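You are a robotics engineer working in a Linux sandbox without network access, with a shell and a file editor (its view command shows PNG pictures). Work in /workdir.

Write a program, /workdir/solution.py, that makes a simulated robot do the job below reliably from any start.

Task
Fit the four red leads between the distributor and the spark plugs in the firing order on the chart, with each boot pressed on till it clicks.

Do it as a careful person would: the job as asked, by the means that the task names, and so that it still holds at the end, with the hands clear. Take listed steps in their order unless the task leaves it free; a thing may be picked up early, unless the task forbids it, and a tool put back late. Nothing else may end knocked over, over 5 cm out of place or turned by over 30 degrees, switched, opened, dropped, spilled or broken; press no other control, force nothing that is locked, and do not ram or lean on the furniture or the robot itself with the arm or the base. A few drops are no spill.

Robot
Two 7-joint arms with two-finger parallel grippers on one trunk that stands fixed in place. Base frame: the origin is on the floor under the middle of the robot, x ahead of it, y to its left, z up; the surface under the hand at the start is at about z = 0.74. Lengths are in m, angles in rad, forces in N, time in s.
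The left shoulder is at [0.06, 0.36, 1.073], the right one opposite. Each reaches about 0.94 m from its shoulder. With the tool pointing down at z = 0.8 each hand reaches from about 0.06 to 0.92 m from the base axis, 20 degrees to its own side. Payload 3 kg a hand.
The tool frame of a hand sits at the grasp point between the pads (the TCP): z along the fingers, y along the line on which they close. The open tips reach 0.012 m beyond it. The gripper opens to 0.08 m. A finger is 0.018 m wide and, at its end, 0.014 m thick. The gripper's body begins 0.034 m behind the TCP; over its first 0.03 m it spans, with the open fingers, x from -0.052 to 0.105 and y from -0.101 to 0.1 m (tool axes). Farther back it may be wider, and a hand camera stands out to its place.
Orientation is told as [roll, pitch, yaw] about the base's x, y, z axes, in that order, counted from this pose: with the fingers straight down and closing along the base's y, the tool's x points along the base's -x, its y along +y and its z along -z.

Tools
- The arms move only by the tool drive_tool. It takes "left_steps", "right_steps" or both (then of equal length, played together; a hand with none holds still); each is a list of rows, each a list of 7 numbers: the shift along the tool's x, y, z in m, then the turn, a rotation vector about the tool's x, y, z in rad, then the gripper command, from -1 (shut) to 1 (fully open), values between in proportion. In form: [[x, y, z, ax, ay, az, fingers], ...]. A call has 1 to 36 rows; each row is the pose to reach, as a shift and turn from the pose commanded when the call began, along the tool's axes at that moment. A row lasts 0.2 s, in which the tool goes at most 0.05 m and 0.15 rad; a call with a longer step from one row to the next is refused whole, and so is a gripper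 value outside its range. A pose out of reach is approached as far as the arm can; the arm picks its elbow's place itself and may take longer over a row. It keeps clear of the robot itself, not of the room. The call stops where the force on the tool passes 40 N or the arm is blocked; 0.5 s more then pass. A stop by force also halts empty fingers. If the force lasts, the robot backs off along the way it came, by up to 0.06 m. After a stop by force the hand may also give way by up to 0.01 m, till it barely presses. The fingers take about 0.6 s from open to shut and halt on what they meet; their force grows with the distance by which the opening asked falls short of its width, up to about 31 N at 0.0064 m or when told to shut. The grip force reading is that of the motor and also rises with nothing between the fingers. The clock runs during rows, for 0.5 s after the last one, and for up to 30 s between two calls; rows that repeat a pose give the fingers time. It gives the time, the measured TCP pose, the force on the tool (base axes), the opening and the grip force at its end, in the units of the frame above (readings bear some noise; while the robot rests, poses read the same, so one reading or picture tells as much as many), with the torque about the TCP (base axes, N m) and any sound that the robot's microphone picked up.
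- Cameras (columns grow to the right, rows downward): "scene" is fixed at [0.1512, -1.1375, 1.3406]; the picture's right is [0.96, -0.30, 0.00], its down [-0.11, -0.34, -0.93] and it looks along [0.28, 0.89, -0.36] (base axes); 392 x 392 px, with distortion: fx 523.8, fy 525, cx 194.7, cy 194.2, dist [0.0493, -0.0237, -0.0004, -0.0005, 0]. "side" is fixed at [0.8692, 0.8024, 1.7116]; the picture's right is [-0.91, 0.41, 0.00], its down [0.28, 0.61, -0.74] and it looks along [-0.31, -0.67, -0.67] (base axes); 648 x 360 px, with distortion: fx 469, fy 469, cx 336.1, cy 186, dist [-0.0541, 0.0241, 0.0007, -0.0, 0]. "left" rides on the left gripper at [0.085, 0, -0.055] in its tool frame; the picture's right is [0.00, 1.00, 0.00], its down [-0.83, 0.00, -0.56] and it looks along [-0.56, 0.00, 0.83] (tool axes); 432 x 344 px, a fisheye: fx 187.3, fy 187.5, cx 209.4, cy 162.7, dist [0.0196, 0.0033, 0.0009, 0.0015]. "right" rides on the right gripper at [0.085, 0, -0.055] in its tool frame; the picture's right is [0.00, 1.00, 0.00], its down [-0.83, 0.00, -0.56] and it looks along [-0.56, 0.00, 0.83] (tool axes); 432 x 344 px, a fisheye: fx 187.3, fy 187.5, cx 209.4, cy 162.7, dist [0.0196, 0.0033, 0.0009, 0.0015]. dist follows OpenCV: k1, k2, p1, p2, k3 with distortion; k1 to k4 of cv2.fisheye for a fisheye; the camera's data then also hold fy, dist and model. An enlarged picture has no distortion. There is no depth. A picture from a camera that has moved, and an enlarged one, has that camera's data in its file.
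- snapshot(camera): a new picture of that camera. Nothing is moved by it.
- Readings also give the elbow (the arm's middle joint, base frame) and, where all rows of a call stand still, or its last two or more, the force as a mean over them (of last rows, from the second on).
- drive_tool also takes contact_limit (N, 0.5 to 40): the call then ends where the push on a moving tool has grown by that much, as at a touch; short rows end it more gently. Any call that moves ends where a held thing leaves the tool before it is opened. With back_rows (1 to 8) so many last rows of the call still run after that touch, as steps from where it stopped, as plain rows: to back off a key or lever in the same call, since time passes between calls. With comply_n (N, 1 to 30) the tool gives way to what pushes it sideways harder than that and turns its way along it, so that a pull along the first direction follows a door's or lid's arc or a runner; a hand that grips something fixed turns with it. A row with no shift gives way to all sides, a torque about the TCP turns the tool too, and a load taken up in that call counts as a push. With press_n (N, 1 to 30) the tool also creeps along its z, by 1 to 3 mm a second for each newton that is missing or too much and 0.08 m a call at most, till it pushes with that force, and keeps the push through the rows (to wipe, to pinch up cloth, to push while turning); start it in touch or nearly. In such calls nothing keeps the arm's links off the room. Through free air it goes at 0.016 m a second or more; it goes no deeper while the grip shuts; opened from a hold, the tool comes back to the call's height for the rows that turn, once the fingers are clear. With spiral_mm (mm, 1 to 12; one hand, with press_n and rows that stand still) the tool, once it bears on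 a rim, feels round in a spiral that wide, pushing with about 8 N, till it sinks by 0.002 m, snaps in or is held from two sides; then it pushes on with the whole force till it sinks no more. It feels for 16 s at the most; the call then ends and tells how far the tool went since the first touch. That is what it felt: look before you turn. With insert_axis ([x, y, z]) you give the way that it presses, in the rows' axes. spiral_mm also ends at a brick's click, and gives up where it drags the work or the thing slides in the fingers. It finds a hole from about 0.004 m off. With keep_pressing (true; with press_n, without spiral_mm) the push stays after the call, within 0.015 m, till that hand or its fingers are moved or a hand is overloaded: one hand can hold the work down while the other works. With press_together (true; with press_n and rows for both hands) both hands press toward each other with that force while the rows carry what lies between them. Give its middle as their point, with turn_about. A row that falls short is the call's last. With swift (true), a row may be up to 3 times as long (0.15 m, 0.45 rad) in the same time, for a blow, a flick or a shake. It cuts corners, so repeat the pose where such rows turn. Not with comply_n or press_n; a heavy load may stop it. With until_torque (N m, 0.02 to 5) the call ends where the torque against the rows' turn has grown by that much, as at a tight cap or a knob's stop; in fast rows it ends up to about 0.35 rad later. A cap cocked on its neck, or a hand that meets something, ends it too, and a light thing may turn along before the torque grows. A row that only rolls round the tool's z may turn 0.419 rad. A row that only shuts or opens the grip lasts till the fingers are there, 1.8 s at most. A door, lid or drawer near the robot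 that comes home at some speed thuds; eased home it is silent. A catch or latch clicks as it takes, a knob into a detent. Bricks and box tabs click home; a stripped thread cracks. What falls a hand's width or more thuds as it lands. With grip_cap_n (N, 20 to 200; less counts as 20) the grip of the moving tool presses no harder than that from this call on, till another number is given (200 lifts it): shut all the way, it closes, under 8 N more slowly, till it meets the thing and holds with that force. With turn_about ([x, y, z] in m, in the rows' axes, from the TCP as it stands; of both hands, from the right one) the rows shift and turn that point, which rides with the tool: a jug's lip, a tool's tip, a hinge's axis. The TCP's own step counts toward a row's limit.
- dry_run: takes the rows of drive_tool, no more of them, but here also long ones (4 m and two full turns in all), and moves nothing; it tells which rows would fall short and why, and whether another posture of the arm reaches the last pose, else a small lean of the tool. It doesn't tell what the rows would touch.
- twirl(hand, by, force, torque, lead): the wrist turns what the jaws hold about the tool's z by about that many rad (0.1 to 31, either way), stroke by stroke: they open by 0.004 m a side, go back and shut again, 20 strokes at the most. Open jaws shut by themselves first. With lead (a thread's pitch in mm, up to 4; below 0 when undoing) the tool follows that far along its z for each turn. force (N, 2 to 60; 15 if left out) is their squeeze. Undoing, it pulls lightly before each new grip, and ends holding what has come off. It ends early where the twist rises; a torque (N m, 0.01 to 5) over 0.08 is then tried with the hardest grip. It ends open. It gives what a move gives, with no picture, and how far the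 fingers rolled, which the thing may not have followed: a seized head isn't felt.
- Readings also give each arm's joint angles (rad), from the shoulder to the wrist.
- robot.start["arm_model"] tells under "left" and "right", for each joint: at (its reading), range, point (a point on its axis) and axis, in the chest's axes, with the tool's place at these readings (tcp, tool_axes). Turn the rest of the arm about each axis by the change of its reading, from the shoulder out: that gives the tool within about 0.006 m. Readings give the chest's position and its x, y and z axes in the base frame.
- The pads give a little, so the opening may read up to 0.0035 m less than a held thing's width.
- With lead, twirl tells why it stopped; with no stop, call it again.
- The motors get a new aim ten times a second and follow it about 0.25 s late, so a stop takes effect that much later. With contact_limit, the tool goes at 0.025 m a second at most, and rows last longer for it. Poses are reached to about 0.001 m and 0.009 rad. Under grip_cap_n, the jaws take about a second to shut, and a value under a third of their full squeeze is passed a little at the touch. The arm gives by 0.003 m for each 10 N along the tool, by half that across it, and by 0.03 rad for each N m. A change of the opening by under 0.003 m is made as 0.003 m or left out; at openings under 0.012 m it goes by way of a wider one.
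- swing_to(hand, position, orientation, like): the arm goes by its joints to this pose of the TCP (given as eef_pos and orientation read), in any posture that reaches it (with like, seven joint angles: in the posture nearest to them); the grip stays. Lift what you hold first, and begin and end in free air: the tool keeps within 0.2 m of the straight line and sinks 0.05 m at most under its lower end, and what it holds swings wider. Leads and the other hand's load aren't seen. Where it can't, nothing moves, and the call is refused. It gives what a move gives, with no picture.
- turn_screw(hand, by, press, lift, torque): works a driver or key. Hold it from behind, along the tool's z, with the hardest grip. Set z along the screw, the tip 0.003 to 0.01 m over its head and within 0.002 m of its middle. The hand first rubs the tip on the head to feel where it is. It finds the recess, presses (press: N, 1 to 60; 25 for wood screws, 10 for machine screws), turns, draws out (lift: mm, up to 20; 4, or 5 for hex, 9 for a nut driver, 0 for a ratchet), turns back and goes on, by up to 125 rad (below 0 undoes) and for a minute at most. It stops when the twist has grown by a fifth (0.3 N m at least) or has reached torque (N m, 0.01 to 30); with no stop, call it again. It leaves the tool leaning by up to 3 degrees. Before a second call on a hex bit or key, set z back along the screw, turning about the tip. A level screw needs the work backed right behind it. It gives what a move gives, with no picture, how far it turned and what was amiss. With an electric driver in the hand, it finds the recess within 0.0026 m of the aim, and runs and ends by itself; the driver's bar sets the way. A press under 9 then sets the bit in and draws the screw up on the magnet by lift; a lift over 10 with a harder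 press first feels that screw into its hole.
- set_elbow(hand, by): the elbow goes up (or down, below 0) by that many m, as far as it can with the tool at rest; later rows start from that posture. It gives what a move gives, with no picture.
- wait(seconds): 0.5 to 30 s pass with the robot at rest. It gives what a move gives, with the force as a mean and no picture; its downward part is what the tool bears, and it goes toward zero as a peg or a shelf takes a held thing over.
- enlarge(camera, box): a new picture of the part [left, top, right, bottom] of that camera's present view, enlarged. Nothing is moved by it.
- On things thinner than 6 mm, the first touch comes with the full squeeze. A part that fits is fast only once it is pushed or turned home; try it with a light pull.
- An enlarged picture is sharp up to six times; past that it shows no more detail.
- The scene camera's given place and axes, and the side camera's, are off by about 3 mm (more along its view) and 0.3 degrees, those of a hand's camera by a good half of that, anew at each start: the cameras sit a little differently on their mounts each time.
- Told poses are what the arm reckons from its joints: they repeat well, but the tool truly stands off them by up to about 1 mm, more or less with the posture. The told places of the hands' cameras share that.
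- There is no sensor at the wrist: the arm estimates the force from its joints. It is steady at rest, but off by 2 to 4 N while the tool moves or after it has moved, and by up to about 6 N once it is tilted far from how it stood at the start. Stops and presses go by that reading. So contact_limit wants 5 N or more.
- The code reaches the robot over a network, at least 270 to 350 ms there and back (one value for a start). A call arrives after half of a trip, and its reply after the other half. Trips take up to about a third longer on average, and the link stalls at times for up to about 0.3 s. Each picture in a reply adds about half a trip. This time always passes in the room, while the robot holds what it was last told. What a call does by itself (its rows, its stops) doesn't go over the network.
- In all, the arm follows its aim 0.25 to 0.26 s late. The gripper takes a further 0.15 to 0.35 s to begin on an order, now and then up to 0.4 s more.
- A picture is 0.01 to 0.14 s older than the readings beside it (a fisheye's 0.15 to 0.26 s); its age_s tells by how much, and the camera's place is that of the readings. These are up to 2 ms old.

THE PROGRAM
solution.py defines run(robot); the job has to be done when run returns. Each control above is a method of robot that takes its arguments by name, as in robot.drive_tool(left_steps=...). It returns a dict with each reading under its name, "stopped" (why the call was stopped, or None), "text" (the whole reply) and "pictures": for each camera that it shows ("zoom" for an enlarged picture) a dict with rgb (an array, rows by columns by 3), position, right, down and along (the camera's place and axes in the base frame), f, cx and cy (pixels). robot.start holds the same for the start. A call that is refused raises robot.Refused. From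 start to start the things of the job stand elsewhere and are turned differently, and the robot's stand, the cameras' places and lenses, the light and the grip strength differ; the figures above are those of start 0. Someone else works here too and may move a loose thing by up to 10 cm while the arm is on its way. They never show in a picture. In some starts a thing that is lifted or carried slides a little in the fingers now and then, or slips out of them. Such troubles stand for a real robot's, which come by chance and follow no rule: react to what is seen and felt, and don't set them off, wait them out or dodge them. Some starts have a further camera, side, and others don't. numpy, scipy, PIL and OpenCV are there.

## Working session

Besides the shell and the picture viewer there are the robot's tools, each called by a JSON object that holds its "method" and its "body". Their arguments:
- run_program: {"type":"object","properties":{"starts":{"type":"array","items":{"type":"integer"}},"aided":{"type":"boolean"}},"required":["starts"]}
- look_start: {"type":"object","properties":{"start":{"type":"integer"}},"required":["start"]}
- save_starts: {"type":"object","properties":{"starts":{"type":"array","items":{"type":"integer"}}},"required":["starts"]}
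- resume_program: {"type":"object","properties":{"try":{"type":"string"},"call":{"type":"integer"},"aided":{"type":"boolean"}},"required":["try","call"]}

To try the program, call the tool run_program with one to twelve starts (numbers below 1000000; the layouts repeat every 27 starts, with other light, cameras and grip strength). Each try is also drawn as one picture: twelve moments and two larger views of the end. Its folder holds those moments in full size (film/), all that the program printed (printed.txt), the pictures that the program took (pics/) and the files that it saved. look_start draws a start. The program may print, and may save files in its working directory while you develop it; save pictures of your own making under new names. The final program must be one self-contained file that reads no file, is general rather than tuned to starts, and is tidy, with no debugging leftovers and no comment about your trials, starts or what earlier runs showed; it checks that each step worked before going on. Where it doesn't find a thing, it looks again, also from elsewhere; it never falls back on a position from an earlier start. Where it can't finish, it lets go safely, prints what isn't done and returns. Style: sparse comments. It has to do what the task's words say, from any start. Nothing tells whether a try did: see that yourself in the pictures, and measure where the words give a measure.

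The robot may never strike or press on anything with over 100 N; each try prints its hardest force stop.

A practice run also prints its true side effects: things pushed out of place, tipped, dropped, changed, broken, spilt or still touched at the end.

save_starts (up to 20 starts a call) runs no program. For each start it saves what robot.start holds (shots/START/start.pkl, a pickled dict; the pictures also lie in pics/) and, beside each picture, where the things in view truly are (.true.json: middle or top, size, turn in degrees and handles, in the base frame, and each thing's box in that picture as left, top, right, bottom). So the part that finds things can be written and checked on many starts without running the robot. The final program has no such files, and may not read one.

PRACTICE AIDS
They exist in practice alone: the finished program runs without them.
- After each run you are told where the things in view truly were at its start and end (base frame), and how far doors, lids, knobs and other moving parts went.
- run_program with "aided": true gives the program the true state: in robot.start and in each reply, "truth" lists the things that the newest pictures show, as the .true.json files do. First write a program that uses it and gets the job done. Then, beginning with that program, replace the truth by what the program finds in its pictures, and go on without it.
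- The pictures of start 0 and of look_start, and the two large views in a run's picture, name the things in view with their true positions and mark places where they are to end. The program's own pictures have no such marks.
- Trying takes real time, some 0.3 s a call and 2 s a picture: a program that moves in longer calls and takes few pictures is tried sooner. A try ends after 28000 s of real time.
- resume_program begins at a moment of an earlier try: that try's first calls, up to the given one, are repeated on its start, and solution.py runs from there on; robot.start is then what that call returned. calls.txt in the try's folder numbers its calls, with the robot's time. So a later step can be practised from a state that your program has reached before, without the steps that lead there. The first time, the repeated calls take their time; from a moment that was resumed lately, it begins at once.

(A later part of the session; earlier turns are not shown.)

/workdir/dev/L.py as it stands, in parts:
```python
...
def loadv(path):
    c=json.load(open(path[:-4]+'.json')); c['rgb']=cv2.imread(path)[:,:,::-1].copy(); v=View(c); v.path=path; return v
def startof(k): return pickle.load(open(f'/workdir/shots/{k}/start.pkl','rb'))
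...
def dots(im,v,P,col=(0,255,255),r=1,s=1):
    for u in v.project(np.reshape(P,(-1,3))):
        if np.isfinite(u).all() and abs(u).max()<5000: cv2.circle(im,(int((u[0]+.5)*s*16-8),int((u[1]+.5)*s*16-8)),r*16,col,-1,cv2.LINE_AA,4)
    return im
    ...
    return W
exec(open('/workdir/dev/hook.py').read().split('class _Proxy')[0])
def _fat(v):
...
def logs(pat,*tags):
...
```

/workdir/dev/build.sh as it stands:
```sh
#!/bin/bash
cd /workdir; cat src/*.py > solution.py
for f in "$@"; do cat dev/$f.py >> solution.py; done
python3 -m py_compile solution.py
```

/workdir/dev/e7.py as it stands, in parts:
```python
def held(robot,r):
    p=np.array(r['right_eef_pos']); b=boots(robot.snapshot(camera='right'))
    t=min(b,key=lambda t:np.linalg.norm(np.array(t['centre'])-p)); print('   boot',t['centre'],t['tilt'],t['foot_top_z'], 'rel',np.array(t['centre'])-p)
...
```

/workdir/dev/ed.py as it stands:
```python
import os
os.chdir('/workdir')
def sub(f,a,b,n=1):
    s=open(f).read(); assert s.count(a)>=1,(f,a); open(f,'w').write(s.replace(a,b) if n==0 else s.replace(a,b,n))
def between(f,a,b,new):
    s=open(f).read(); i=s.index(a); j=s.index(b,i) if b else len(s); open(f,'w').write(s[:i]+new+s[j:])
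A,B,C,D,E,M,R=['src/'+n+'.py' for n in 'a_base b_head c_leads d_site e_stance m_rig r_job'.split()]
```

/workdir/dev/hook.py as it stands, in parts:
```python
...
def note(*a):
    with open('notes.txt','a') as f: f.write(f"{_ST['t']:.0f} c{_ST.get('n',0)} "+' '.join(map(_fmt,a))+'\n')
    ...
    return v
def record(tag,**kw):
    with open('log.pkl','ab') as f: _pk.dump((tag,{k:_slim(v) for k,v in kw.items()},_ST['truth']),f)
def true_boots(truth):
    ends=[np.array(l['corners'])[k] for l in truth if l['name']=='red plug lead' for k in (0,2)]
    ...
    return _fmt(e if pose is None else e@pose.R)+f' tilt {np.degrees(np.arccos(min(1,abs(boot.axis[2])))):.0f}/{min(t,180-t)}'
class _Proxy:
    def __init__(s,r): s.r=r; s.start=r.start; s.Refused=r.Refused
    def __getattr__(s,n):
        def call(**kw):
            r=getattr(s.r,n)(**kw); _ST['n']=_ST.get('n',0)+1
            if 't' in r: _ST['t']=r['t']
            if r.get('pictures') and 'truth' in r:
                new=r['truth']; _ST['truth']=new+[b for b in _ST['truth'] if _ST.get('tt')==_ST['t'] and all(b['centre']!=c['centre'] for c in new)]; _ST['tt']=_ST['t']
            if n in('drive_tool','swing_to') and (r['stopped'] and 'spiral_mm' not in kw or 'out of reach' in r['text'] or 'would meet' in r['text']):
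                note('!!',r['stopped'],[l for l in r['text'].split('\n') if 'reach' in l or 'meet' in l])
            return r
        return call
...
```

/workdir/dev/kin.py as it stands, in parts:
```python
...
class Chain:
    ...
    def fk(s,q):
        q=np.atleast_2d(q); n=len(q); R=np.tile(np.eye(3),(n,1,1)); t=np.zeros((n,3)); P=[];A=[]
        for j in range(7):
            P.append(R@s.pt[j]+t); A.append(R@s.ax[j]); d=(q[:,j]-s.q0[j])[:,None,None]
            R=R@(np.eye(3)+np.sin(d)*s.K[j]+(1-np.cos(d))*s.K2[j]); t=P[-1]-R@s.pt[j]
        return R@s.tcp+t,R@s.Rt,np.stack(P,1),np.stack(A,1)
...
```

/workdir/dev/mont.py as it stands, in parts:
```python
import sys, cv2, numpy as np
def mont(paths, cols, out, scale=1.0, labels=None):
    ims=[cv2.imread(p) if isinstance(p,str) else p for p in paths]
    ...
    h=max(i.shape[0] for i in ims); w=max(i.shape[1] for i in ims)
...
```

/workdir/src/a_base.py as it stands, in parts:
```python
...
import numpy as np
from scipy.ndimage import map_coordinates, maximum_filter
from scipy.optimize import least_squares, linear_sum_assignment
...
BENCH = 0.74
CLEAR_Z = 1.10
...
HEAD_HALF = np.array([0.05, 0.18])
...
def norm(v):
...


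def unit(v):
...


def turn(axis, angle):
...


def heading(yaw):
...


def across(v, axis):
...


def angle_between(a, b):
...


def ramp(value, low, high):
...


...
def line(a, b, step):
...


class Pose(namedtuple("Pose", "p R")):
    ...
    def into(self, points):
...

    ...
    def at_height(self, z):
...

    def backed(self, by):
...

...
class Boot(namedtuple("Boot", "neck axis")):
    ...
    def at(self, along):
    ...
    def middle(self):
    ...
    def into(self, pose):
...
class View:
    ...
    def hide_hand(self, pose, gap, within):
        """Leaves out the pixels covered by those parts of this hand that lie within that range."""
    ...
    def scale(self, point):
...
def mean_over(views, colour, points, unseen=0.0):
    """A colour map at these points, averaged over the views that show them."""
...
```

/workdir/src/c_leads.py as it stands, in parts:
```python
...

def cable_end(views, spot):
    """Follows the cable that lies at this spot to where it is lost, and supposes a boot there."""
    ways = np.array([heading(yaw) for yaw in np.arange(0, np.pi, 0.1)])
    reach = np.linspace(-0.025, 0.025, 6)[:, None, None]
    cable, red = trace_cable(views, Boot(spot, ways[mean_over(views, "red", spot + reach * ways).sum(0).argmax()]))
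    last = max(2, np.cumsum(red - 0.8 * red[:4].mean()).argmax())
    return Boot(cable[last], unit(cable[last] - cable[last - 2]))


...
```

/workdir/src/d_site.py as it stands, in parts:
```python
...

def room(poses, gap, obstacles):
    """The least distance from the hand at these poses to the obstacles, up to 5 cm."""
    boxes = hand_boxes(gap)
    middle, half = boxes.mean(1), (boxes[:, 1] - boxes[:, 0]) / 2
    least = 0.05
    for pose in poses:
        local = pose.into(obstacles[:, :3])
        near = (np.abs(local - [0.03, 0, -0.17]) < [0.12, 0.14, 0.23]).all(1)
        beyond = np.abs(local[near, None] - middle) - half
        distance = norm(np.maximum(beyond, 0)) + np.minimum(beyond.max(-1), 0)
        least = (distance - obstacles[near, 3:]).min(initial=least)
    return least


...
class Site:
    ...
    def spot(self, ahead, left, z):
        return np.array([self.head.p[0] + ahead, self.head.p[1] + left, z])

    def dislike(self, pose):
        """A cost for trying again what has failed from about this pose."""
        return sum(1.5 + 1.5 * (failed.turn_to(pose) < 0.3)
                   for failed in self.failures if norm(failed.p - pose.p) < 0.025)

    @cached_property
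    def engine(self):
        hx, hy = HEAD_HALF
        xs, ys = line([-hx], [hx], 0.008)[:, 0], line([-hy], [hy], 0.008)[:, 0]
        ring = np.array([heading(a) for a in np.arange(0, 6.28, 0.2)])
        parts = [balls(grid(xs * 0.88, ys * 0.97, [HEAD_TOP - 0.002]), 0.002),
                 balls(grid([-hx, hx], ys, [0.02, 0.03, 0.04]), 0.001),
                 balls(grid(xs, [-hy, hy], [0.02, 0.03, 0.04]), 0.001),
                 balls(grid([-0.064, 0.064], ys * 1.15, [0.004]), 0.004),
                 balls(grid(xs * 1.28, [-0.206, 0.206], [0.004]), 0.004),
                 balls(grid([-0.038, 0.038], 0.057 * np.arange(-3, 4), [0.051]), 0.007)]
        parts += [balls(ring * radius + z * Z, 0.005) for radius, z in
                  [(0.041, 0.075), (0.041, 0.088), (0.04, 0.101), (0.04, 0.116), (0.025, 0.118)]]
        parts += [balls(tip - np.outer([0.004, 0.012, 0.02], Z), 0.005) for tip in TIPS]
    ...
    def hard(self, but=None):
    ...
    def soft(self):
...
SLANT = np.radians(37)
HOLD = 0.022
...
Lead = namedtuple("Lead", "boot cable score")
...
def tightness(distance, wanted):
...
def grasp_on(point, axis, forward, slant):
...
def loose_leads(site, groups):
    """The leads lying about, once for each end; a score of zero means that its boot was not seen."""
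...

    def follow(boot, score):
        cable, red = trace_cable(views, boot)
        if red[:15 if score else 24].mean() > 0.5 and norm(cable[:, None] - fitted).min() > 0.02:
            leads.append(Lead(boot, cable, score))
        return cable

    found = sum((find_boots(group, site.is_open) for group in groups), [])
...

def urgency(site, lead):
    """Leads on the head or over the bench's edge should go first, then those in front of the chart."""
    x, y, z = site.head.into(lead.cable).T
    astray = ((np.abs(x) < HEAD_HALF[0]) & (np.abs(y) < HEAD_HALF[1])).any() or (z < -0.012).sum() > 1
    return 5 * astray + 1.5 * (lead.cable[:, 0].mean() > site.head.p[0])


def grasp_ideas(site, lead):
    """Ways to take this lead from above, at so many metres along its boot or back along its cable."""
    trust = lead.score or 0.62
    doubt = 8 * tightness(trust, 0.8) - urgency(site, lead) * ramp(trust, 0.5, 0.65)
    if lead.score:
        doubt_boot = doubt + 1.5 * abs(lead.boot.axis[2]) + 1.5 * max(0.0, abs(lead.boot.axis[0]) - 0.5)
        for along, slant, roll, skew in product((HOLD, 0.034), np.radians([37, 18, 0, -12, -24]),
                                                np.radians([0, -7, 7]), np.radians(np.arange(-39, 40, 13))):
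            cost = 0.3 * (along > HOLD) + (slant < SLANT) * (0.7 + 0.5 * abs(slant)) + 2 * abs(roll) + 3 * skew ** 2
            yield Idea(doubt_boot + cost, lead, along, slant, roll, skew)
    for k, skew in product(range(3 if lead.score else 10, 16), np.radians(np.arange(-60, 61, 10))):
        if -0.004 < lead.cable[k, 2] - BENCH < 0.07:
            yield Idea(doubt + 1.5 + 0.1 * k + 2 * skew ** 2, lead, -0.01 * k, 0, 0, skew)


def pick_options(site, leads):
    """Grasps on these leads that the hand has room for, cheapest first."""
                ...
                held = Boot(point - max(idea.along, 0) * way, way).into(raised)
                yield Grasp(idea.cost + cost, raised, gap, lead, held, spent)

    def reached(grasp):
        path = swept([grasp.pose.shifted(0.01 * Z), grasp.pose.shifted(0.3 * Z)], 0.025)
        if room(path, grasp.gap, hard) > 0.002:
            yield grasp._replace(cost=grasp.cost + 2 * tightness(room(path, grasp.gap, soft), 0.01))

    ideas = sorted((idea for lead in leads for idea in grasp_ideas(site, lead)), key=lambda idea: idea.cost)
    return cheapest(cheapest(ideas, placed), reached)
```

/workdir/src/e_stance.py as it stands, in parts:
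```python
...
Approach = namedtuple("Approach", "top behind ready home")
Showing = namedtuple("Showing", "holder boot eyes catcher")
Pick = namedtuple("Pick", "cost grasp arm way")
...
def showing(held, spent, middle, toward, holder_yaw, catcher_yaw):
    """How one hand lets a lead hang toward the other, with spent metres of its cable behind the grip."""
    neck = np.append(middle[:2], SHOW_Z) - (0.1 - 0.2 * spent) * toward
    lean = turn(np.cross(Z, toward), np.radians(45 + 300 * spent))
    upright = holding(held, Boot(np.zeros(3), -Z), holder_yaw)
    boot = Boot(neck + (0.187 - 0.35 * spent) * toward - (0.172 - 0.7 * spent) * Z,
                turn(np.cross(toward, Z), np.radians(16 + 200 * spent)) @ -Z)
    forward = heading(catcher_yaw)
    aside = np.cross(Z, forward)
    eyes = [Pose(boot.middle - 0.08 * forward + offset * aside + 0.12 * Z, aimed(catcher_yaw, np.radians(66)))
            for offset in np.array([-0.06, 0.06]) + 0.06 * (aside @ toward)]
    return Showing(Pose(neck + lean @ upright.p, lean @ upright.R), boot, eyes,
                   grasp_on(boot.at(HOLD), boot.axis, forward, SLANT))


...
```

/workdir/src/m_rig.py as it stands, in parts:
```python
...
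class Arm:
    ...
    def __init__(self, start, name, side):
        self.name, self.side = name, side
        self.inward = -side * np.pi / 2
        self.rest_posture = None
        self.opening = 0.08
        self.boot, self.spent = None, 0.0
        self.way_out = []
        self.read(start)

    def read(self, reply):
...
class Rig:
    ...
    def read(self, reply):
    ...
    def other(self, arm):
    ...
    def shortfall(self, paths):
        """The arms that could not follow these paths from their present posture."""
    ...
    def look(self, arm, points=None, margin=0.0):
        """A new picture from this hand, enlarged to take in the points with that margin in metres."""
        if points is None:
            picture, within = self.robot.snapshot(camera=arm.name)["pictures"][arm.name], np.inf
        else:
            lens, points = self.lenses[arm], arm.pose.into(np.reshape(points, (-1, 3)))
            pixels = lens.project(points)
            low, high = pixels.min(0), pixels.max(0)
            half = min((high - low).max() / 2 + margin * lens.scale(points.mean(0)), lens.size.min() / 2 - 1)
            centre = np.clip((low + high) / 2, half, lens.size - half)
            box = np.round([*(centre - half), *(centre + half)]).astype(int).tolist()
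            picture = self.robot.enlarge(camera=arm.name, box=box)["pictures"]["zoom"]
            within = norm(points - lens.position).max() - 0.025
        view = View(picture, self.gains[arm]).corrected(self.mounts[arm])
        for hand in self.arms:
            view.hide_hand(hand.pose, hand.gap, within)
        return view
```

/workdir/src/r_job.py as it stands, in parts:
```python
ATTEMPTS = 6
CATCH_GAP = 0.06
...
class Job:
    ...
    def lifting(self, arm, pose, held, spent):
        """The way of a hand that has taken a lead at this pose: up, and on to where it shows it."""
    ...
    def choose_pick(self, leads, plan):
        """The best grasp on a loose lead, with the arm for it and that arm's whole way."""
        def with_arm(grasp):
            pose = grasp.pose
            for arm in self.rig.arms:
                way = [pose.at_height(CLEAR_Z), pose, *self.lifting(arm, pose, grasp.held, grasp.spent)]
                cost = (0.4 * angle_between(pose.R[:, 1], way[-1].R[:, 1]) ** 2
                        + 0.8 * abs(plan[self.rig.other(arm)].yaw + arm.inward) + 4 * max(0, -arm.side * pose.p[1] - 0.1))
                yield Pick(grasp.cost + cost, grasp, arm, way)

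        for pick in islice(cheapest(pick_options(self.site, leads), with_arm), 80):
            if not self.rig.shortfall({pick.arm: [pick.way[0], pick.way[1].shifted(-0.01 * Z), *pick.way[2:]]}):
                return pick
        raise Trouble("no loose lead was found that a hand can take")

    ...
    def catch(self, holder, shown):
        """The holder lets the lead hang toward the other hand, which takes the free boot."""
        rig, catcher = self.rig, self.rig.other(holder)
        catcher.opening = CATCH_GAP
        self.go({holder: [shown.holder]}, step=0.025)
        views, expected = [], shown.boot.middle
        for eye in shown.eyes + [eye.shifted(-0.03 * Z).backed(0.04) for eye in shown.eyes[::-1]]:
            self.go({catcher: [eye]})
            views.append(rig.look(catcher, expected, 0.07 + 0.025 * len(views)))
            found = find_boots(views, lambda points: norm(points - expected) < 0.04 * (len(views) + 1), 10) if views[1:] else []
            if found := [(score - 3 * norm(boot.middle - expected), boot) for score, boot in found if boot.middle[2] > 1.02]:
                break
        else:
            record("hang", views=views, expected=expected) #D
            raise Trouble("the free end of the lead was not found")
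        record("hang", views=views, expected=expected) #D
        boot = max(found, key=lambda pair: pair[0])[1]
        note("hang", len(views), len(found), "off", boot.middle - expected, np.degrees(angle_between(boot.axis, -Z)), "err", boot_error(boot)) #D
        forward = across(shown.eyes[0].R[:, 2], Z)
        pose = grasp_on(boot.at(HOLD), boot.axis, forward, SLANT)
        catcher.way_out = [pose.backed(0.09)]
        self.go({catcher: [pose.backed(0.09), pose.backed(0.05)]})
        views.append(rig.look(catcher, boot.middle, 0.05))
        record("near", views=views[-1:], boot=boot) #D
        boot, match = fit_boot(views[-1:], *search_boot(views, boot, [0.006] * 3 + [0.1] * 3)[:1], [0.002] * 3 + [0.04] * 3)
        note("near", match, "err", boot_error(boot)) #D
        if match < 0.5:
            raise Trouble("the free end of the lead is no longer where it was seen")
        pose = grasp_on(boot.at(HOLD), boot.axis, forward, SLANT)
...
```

{"method": "resume_program", "body": {"try": "025_start2", "call": 374, "aided": true}}

```text
start 2: the program ran to its end; ended at 626 s after 10 calls; force stops 0; side effects: ht lead1 is still touched; ht lead2 is still touched; ht lead4 is still touched; picture: runs/026_start2/film.png
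truly, at the start (base frame, m): red plug lead middle [0.26, 0.132, 0.744]; lead boot middle [0.253, 0.304, 0.749], turned -2.0 degrees; lead boot middle [0.268, -0.04, 0.749], turned -5.0 degrees; red plug lead middle [0.295, 0.064, 0.744]; lead boot middle [0.284, 0.236, 0.749], turned -2.0 degrees; lead boot middle [0.306, -0.107, 0.749], turned -172.0 degrees; red plug lead middle [0.547, 0.039, 0.751]; lead boot middle [0.485, 0.199, 0.749], turned 23.0 degrees; lead boot middle [0.576, -0.129, 0.75], turned -175.0 degrees; red plug lead middle [0.519, -0.12, 0.744]; lead boot middle [0.589, 0.037, 0.749], turned 23.0 degrees; lead boot middle [0.463, -0.282, 0.749], turned 163.0 degrees; firing order chart middle [0.703, -0.014, 0.873], turned -96.0 degrees; brown mailer right lid wing middle [0.722, -0.442, 0.741], turned to 0.0 degrees (shut 90.0, open 0.0)
truly, at the end (base frame, m): red plug lead middle [0.372, -0.096, 0.928]; lead boot middle [0.422, -0.021, 0.895], turned 179.0 degrees; lead boot middle [0.4, -0.15, 0.835], turned -90.0 degrees; red plug lead middle [0.406, 0.043, 0.921]; lead boot middle [0.4, 0.086, 0.835], turned -53.0 degrees; lead boot middle [0.378, -0.022, 0.895], turned -172.0 degrees; red plug lead middle [0.509, -0.008, 0.747]; lead boot middle [0.477, 0.161, 0.75], turned -166.0 degrees; lead boot middle [0.553, -0.174, 0.751], turned 9.0 degrees; red plug lead middle [0.391, -0.038, 0.919]; lead boot middle [0.423, 0.022, 0.895], turned -91.0 degrees; lead boot middle [0.4, -0.085, 0.834], turned -112.0 degrees; firing order chart middle [0.703, -0.014, 0.873], turned -96.0 degrees
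truly, parts that move: brown mailer right lid wing turns from 90 (shut) to 0 (open) degrees: 0 at the start, 0 to 0 on the way, 0 at the end; brown mailer tuck flap turns from 90 (shut) to 0 (open) degrees: -0 at the start, -0 to -0 on the way, -0 at the end
612.2 [506.3 -17.7 793.8] [-2. -0.  2.] [-0.16  0.25  0.3 ] [ 0.9   0.53 -0.22  2.15  0.25  0.48 -2.4 ] [0.2181, -0.1921, 1.3042] 
[[ 0.96 -0.26  0.  ]
 [-0.26 -0.96  0.  ]
 [ 0.   -0.   -1.  ]]
614.4 [506.5 -17.8 778.3] [-2.  0.  1.] [0.06 0.15 0.16] [ 0.88  0.57 -0.21  2.14  0.26  0.45 -2.4 ] [0.2248, -0.187, 1.295] 
t: 614.4
left_eef_pos: [0.3494, 0.3599, 1.22]
left_orientation: [-0.002, -0.169, -1.573]
left_force: [2.2, 0.4, -0.5]
left_ft_torque: [-0.06, 0.12, -0.11]
left_finger_gap: 0.0276
left_gripper_force: 0
615.6 [506.8 -18.4 775.3] [-1. -0.  1.] [0.14 0.26 0.08] [ 0.88  0.58 -0.2   2.14  0.26  0.44 -2.41] [0.2261, -0.186, 1.2939] 
616.8 [506.2 -18.4 772.5] [-0. -0.  2.] [0.04 0.31 0.14] [ 0.87  0.58 -0.2   2.14  0.26  0.44 -2.41] [0.2271, -0.185, 1.2919] 
618.0 [506.4 -18.6 768.7] [-0. -1.  2.] [0.14 0.4  0.2 ] [ 0.87  0.59 -0.2   2.14  0.27  0.43 -2.41] [0.2291, -0.1839, 1.29] 
620.0 [506.4 -17.4 767.2] [-1.  0.  1.] [0.08 0.17 0.14] [ 0.87  0.6  -0.19  2.13  0.27  0.43 -2.41] [0.23, -0.1829, 1.2891] 
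622.1 [508.  -16.3 765.9] [-2. -1.  1.] [0.04 0.13 0.2 ] [ 0.86  0.6  -0.18  2.13  0.27  0.41 -2.42] [0.232, -0.1828, 1.287] 
623.3 [508.1 -15.7 765.4] [-1. -1.  0.] [-0.09  0.26  0.02] [ 0.86  0.61 -0.18  2.13  0.27  0.41 -2.42] [0.232, -0.1828, 1.287] 
624.6 [509.5 -14.3 765.3] [-1. -1.  0.] [ 0.11  0.16 -0.15] [ 0.86  0.61 -0.18  2.13  0.27  0.4  -2.42] [0.2332, -0.183, 1.2861] 
625.8 [510.4 -13.1 765.1] [-1. -1. -0.] [ 0.18  0.21 -0.11] [ 0.85  0.61 -0.18  2.12  0.28  0.4  -2.42] [0.2339, -0.183, 1.285]
```

```bash
cd /workdir/dev && python3 - <<'EOF'
from L import *
s=startof(0); m=s['arm_model']['right']
T=Pose(np.array(m['tcp']),np.array(m['tool_axes']).T) if isinstance(m,dict) and 'tcp' in m else None
print(m.keys() if isinstance(m,dict) else type(m))
for j in m['joints']: print(j['at'],T.into(j['point']),np.array(j['axis'])@T.R)
im=cv2.imread('/workdir/runs/026_start2/film.png'); print(im.shape)
f=sorted(glob.glob('/workdir/runs/026_start2/pics/*scene.png'))[-1]; a=cv2.imread(f); cv2.imwrite('m1.png',cv2.resize(a[20:300,60:340],None,fx=3,fy=3,interpolation=cv2.INTER_CUBIC))
EOF
cat kin.py | head -30
```

```text
dict_keys(['at', 'range', 'point', 'axis', 'slides', 'tcp', 'tool_axes'])
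import numpy as np, pickle
from lib0 import *
def skew(a): return np.array([[0,-a[2],a[1]],[a[2],0,-a[0]],[-a[1],a[0],0]])
class Chain:
    def __init__(s,start,side):
        m=start['arm_model'][side]; c=np.array(start['chest position'])
        s.q0=np.array(m['at']); s.lo,s.hi=np.array(m['range']).T
        s.pt=np.array(m['point'])+c; s.ax=np.array([unit(a) for a in m['axis']]); s.tcp=np.array(m['tcp'])+c; s.Rt=np.array(m['tool_axes']).T
        s.K=np.array([skew(a) for a in s.ax]); s.K2=s.K@s.K
    def fk(s,q):
        q=np.atleast_2d(q); n=len(q); R=np.tile(np.eye(3),(n,1,1)); t=np.zeros((n,3)); P=[];A=[]
        for j in range(7):
            P.append(R@s.pt[j]+t); A.append(R@s.ax[j]); d=(q[:,j]-s.q0[j])[:,None,None]
            R=R@(np.eye(3)+np.sin(d)*s.K[j]+(1-np.cos(d))*s.K2[j]); t=P[-1]-R@s.pt[j]
        return R@s.tcp+t,R@s.Rt,np.stack(P,1),np.stack(A,1)
    def ik(s,p,R,q,it=60):
        q=np.array(q,float); mid=(s.lo+s.hi)/2; half=(s.hi-s.lo)/2
        for k in range(it):
            x,M,P,A=s.fk(q); e=np.concatenate([p-x,0.3*Rot.from_matrix(R@M.transpose(0,2,1)).as_rotvec()],1)
            J=np.concatenate([np.cross(A,x[:,None]-P),0.3*A],2).transpose(0,2,1)
            Ji=J.transpose(0,2,1)@np.linalg.inv(J@J.transpose(0,2,1)+1e-3*np.eye(6))
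            u=(q-mid)/half; g=-0.3*u**7*(k<it-8)
            dq=(Ji@e[...,None])[...,0]+g-(Ji@(J@g[...,None]))[...,0]
            dq*=np.minimum(1,0.4/(np.abs(dq).max(1,keepdims=True)+1e-9)); q=np.clip(q+dq,s.lo,s.hi)
        return q,np.linalg.norm(e,axis=1),np.minimum(q-s.lo,s.hi-q).min(1)Traceback (most recent call last):
  File "<stdin>", line 5, in <module>
KeyError: 'joints'
```

```bash
cd /workdir/dev && python3 - <<'EOF'
from L import *
s=startof(0); m=s['arm_model']['right']
T=Pose(np.array(m['tcp']),np.array(m['tool_axes']).T)
for a,p,x in zip(m['at'],m['point'],m['axis']): print(a,T.into(p),np.array(x)@T.R)
f=sorted(glob.glob('/workdir/runs/026_start2/pics/*scene.png'))[-1]; a=cv2.imread(f); v=loadv(f)
from kin import Chain
s2=startof(2); C=Chain(s2,'right'); x,R,P,A=C.fk([0.85,0.61,-0.18,2.12,0.28,0.4,-2.42]); print(x,P[0],A[0])
im=cv2.resize(a,None,fx=3,fy=3,interpolation=cv2.INTER_CUBIC); dots(im,v,P[0],(0,255,255),4,3); dots(im,v,x,(0,255,0),4,3)
for k in (-0.1,-0.05,0.05,0.1): dots(im,v,P[0,5]+k*A[0,5],(255,0,255),3,3)
print('px per cm',v.scale(P[0,5])*3*0.01)
cv2.imwrite('m1.png',im[:800,150:1050])
EOF
```

```text
0.0829 [ 0.5543 -0.0927 -0.018 ] [ 0.0002  0.     -1.    ]
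0.05794 [ 0.5543 -0.0927 -0.018 ] [0.0832 0.9966 0.    ]
0.0836 [ 0.5361 -0.0912 -0.3335] [-0.0575  0.0048 -0.9983]
2.03994 [ 0.4548 -0.0774 -0.3287] [ 0.166   0.9862 -0.0048]
-0.00559 [ 0.0867 -0.0149 -0.207 ] [-0.8521  0.1459  0.5027]
1.04406 [ 0.0867 -0.0149 -0.207 ] [0.1688 0.9856 0.    ]
0.16965 [ 0.   0.  -0.1] [ 0. -0.  1.]
[[ 0.5162 -0.0156  0.7659]] [[ 0.06   -0.3599  1.073 ]
 [ 0.06   -0.3599  1.073 ]
 [ 0.1795 -0.2239  1.3321]
 [ 0.2345 -0.1836  1.2855]
 [ 0.4323 -0.0589  0.97  ]
 [ 0.4323 -0.0589  0.97  ]
 [ 0.514  -0.0182  0.8658]] [[ 0.      0.      1.    ]
 [-0.7513  0.66    0.    ]
 [ 0.378   0.4304  0.8197]
 [-0.6424  0.7595 -0.1026]
 [ 0.3713  0.1914 -0.9086]
 [-0.4321  0.9017  0.0134]
 [ 0.0221  0.0254 -0.9994]]
px per cm 13.202366969802483
```

View /workdir/dev/m1.png

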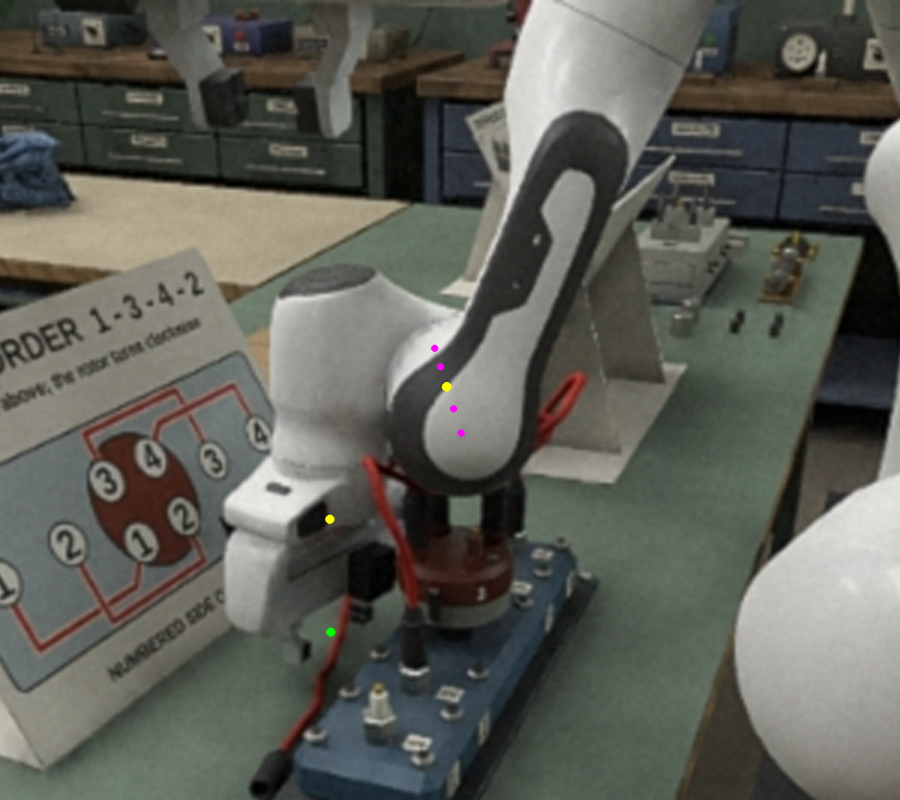

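```bash
cd /workdir && python3 - <<'EOF'
exec(open('/workdir/dev/ed.py').read())
sub(A,"from scipy.ndimage import map_coordinates","from scipy.ndimage import gaussian_filter1d, map_coordinates")
sub(A,'''    @cached_property
    def off_red(self):''','''    @cached_property
    def red_ridge(self):
        return cv2.GaussianBlur(self.red, (0, 0), self.focal[0] / 200)

    @cached_property
    def off_red(self):''')
sub(C,'''def cable_end(views, spot):''','''def levelled(views, cable):
    """The traced cable with its height made exact where it lies on or just over the bench."""
    eyes = np.array([view.position for view in views])
    weights = norm(eyes - cable[:, None]) ** -4
    up = weights @ eyes / weights.sum(1, keepdims=True) - cable
    levels = BENCH + np.arange(-0.004, 0.032, 0.001)
    points = cable[:, None] + ((levels - cable[:, 2:]) / up[:, 2:])[..., None] * up[:, None]
    sideways = unit(np.cross(np.gradient(cable, axis=0), Z))[:, None] * np.linspace(-0.004, 0.004, 17)[:, None]
    centred = mean_over(views, "red_ridge", points[:, :, None] + sideways[:, None])
    level, rows = gaussian_filter1d(centred.max(2), 1.5, axis=0).argmax(1), np.arange(len(cable))
    exact = points[rows, level] + sideways[rows, centred[rows, level].argmax(1)]
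    trusted = (level > 0) & (level < len(levels) - 1) & (norm(exact - cable) < 0.015)
    return np.where(trusted[:, None], exact, cable)


def cable_end(views, spot):''')
sub(D,'''def room(poses, gap, obstacles):''','''def wrist_room(pose, shoulder, obstacles):
    """The least distance to the obstacles from the wrist's joint, which stands out toward the elbow."""
    centre, axis = pose.backed(0.207).p, pose.R[:, 2]
    out = unit(across(shoulder + 0.3 * Z - centre, axis))
    spine = centre + 0.088 * out + np.outer(np.arange(-0.02, 0.11, 0.02), np.cross(axis, out))
    return (norm(obstacles[:, None, :3] - spine).min(1) - obstacles[:, 3] - 0.055).min(initial=0.05)


def room(poses, gap, obstacles):''')
sub(D,"leads.append(Lead(boot, cable, score))","leads.append(Lead(boot, levelled(views, cable), score))")
sub(D,'''            follow(boot, score)
    spots =''','''            follow(boot, score)
    # A boot in mid-air is doubtful unless the cable from another one leads to it.
    for number, lead in enumerate(leads):
        if lead.boot.middle[2] > BENCH + 0.025 and all(norm(other.cable[-1] - lead.boot.neck) > 0.025 for other in leads):
            leads[number] = lead._replace(score=0.6 * lead.score)
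    spots =''')
between(D,"def urgency","    if lead.score:\n",'''def lies_on(upper, lower):
    """Whether one lead crosses over another."""
    top, bottom = (np.vstack([lead.boot.at(np.linspace(0.045, 0.005, 9)), lead.cable,
                              (lead.cable[1:] + lead.cable[:-1]) / 2]) for lead in (upper, lower))
    apart, nearest = cKDTree(top[:, :2]).query(bottom[:, :2])
    crossing = apart < 0.005
    return 0 < crossing.mean() < 0.4 and np.median((top[nearest] - bottom)[crossing, 2]) > 0.004


def urgency(site, lead):
    """Leads on the head or over the bench's edge go first, then those that the wrist reaches over the head for."""
    x, y, z = site.head.into(lead.cable).T
    if ((np.abs(x) < HEAD_HALF[0]) & (np.abs(y) < HEAD_HALF[1])).any() or (z < -0.012).sum() > 1:
        return 12
    return 8 * (lead.cable[:, 0].mean() > site.head.p[0])


def grasp_ideas(site, lead, leads):
    """Ways to take this lead from above, at so many metres along its boot or back along its cable."""
    trust = lead.score or 0.55
    doubt = (8 * tightness(trust, 0.8) - urgency(site, lead) * ramp(trust, 0.5, 0.65)
             + 20 * any(lies_on(other, lead) for other in leads if other.score > 0.58))
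''')
sub(D,"grasp_ideas(site, lead))","grasp_ideas(site, lead, leads))")
sub(E,'"holder boot eyes catcher")','"holder boot eyes catcher yaw")')
sub(E,"grasp_on(boot.at(HOLD), boot.axis, forward, SLANT))","grasp_on(boot.at(HOLD), boot.axis, forward, SLANT), catcher_yaw)")
sub(M,"""        self.rest_posture = None
""","""        self.shoulder = np.add(start["chest position"], start["arm_model"][name]["point"][0])
        self.rest_posture = None
""")
sub(M,'''        for hand in self.arms:
            view.hide_hand(hand.pose, hand.gap, within)
        return view
''','''        for hand in self.arms:
            view.hide_hand(hand.pose, hand.gap, within)
        return view

    def look_when_still(self, arm, point, margin):
        """As look, once the cable in view has stopped swinging."""
        view = self.look(arm, point, margin)
        for seconds in (0.5, *range(3, 13)):
            self.read(self.robot.wait(seconds=seconds))
            before, view = view, self.look(arm, point, margin)
            moved = (np.abs(view.red - before.red) > 0.6).sum() / view.scale(point) ** 2
            note("still", seconds, moved * 1e6) #D
            if moved < 0.00012:
                break
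        return view
''')
sub(R,"ATTEMPTS = 6","ATTEMPTS = 8")
between(R,"        def with_arm(grasp):","        for pick in islice",'''        hard, soft = self.site.hard(), self.site.soft()

        def with_arm(grasp):
            pose = grasp.pose
            for arm in self.rig.arms:
                firm = wrist_room(pose, arm.shoulder, hard)
                if firm > 0.005:
                    way = [pose.at_height(CLEAR_Z), pose, *self.lifting(arm, pose, grasp.held, grasp.spent)]
                    cost = (3 * tightness(firm, 0.03) + tightness(wrist_room(pose, arm.shoulder, soft), 0.03)
                            + 0.4 * angle_between(pose.R[:, 1], way[-1].R[:, 1]) ** 2
                            + 0.8 * abs(plan[self.rig.other(arm)].yaw + arm.inward)
                            + 4 * max(0, -arm.side * pose.p[1] - 0.1))
                    yield Pick(grasp.cost + cost, grasp, arm, way)

''')
sub(R,"""            views.append(rig.look(catcher, expected, 0.07 + 0.025 * len(views)))
""","""            look = rig.look if views else rig.look_when_still
            views.append(look(catcher, expected, 0.07 + 0.025 * len(views)))
""")
sub(R,"""        forward = across(shown.eyes[0].R[:, 2], Z)
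        pose = grasp_on(boot.at(HOLD), boot.axis, forward, SLANT)
        catcher.way_out""","""        for ease in (0, 0.15, 0.3, 0.5, 1):
            forward = heading(shown.yaw + ease * (catcher.inward - shown.yaw))
            pose = grasp_on(boot.at(HOLD), boot.axis, forward, SLANT)
            if not rig.shortfall({catcher: [pose.backed(0.1), pose.backed(-0.01)]}):
                break
        if ease: note("ease", ease) #D
        catcher.way_out""")
s=open('dev/hook.py').read()
s=s.replace("def record(tag,**kw):\n","def record(tag,**kw):\n    if 'site' in kw: _ST['site']=kw['site']\n")
s=s.replace("class _Proxy:","""def _links(start,r,name):
    m=start['arm_model'][name]; R=np.eye(3); t=np.array(start['chest position']); P=[]; A=[]
    for q0,q,p,a in zip(m['at'],r[name+'_joint angles'],m['point'],m['axis']):
        P.append(R@p+t); A.append(R@a); R=R@turn(unit(a),q-q0); t=P[-1]-R@p
    return np.vstack([P[5]+np.outer(np.arange(-0.0,0.09,0.02),A[5]),line(P[5]+0.05*A[5],P[3],0.03)])
def _watch(start,r):
    if 'site' not in _ST or 'left_joint angles' not in r: return
    s=_ST['site']; h=s.hard(); h=h[np.abs(s.head.into(h[:,:3])[:,1])<0.42]
    for name in ('left','right'):
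        L=_links(start,r,name); d=norm(h[:,None,:3]-L).min(1)-h[:,3]-0.052; c=min(d.min(),L[:,2].min()-BENCH-0.052)
        if c<0.015 and abs(c-_ST.get('c'+name,9))>0.004: _ST['c'+name]=c; note('LINK',name,c*1000,h[d.argmin(),:3])
class _Proxy:""")
s=s.replace("            if 't' in r: _ST['t']=r['t']\n","            if 't' in r: _ST['t']=r['t']\n            _watch(s.start,r)\n")
open('dev/hook.py','w').write(s)
EOF
cd dev && cat > y9.py <<'EOF'
from L import *
for run,i in eval(sys.argv[1]):
    e=list(logs(run,'leads'))[i]; L=loose_leads(e.site,[e.views[:3],e.views[3:]]); s=e.site
    print(run,i,' '.join(f"{n}:{l.score:.2f}({l.boot.neck[0]:.2f},{l.boot.neck[1]:.2f})u{urgency(s,l)}{[m for m,o in enumerate(L) if o.score>0.58 and lies_on(o,l)] or ''}" for n,l in enumerate(L)))
    for g in islice(pick_options(s,L),1): print('    ->',[n for n,l in enumerate(L) if l is g.lead],f'{g.cost:.1f} sp{g.spent:.2f} sl{np.degrees(np.arcsin(g.held.axis[2])):.0f} gap{g.gap*1000:.0f} room{1000*room([g.pose],g.gap,s.hard()):.0f}',g.pose.p,[round(1000*wrist_room(g.pose,np.array([0.06,y,1.073]),s.hard())) for y in (0.36,-0.36)])
EOF
python3 y9.py "[('022_start1',0),('025_start2',0),('025_start2',1),('025_start2',3),('025_start7',0),('022_start13',0)]" > o1.txt & cd /workdir/dev; python3 y9.py "[('022_start19',0),('025_start10',2),('025_start10',3),('025_start4',0),('025_start8',0),('025_start9',0)]"; wait; cat o1.txt
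```

```text
022_start19 0 0:0.97(0.72,-0.03)u8 1:0.91(0.41,0.06)u0 2:0.89(0.65,-0.32)u8 3:0.88(0.40,-0.24)u0 4:0.86(0.67,0.02)u12 5:0.76(0.45,0.07)u0 6:0.60(0.50,-0.20)u12 7:0.50(0.50,-0.21)u12
    -> [4] -10.5 sp0.00 sl37 gap44 room14 [0.6848 0.0427 0.7603] [28, -29]
025_start10 2 0:0.97(0.60,0.16)u8 1:0.95(0.36,0.13)u0 2:0.94(0.35,-0.17)u0 3:0.92(0.40,0.13)u0 4:0.90(0.39,-0.17)u0 5:0.87(0.60,-0.14)u8 6:0.51(0.39,-0.10)u12 7:0.46(0.40,0.06)u12 8:0.43(0.37,0.13)u12 9:0.41(0.39,-0.23)u12
    -> [0] -6.8 sp0.00 sl18 gap37 room18 [0.6009 0.1826 0.7552] [50, 27]
025_start10 3 0:0.93(0.60,0.16)u8 1:0.91(0.36,0.13)u0 2:0.89(0.40,0.13)u0 3:0.87(0.35,-0.17)u0 4:0.84(0.39,-0.17)u0 5:0.83(0.60,-0.14)u8
    -> [0] -6.9 sp0.00 sl0 gap37 room15 [0.5996 0.1836 0.756 ] [9, 50]
025_start4 0 0:0.97(0.34,0.09)u0 1:0.97(0.63,-0.05)u8 2:0.96(0.39,0.03)u0 3:0.95(0.57,-0.34)u8 4:0.94(0.36,-0.21)u0 5:0.92(0.40,-0.27)u0 6:0.84(0.60,-0.09)u8 7:0.84(0.63,0.21)u8
    -> [7] -7.8 sp0.00 sl37 gap32 room21 [0.6337 0.2299 0.756 ] [50, 22]
025_start8 0 0:0.97(0.35,0.18)u0 1:0.97(0.66,0.05)u8 2:0.96(0.39,0.05)u0 3:0.94(0.34,-0.12)u0 4:0.94(0.38,-0.24)u0 5:0.93(0.67,-0.25)u8 6:0.90(0.57,-0.28)u8 7:0.89(0.59,0.02)u8
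    -> [5] -7.2 sp0.00 sl-0 gap32 room21 [ 0.6704 -0.2689  0.753 ] [50, 50]
025_start9 0 0:0.93(0.40,0.08)u0 1:0.93(0.44,0.01)u0 2:0.93(0.40,-0.21)u0 3:0.93(0.69,0.05)u8 4:0.93(0.70,-0.24)u8 5:0.90(0.63,0.22)u8 6:0.89(0.46,-0.29)u0 7:0.67(0.67,-0.07)u8 8:0.62(0.67,-0.07)u8
    -> [5] -7.8 sp0.00 sl37 gap32 room21 [0.6306 0.2446 0.756 ] [50, 21]
022_start1 0 0:0.95(0.70,-0.14)u8 1:0.94(0.42,0.16)u0 2:0.93(0.41,-0.14)u0 3:0.93(0.44,-0.26)u0 4:0.89(0.63,-0.30)u8 5:0.88(0.45,0.04)u0 6:0.87(0.69,0.15)u8 7:0.81(0.70,-0.01)u8 8:0.48(0.71,-0.01)u12[0, 6]
    -> [4] -7.2 sp0.00 sl-0 gap32 room34 [ 0.6189 -0.316   0.753 ] [50, 50]
025_start2 0 0:0.98(0.27,-0.02)u0 1:0.97(0.26,0.28)u0 2:0.91(0.47,-0.26)u8[5, 7] 3:0.86(0.29,0.21)u0 4:0.85(0.58,0.02)u8[5, 7] 5:0.80(0.49,0.18)u8 6:0.80(0.30,-0.08)u0 7:0.72(0.57,-0.11)u8 8:0.43(0.58,0.02)u12[5, 7]
    -> [5] -3.8 sp0.10 sl0 gap32 room9 [0.5366 0.0868 0.753 ] [50, 23]
025_start2 1 0:0.97(0.27,-0.02)u0 1:0.97(0.26,0.28)u0 2:0.91(0.48,0.14)u8 3:0.88(0.55,-0.15)u8 4:0.86(0.29,0.21)u0 5:0.82(0.30,-0.08)u0
    -> [3] -1.2 sp0.14 sl0 gap69 room7 [ 0.5092 -0.0178  0.753 ] [-17, 0]
025_start2 3 0:0.91(0.48,0.14)u8 1:0.90(0.55,-0.15)u8
    -> [1] -0.8 sp0.12 sl0 gap51 room5 [ 0.5134 -0.0375  0.753 ] [-14, -15]
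025_start7 0 0:0.96(0.68,0.19)u8 1:0.96(0.69,-0.18)u8 2:0.96(0.70,0.11)u8 3:0.89(0.40,0.20)u0 4:0.88(0.52,0.38)u12[3, 6] 5:0.78(0.67,-0.11)u8 6:0.66(0.46,-0.09)u0 7:0.47(0.36,0.14)u12[3, 6]
    -> [0] -7.0 sp0.00 sl37 gap44 room14 [0.6762 0.2063 0.756 ] [50, 1]
022_start13 0 0:0.95(0.43,0.18)u0 1:0.95(0.69,-0.03)u8 2:0.93(0.42,-0.23)u0 3:0.92(0.66,-0.18)u8 4:0.90(0.72,-0.33)u8 5:0.86(0.66,0.11)u8 6:0.84(0.44,0.06)u0 7:0.82(0.41,-0.11)u0 8:0.53(0.69,-0.03)u8
    -> [4] -7.8 sp0.00 sl37 gap32 room50 [ 0.7222 -0.3488  0.756 ] [29, 13]
```

```bash
cd /workdir && python3 - <<'EOF'
exec(open('/workdir/dev/ed.py').read())
sub(D,"ramp(trust, 0.5, 0.65)","ramp(trust, 0.58, 0.7)")
EOF
dev/build.sh hook
```

```text
(no output)
```

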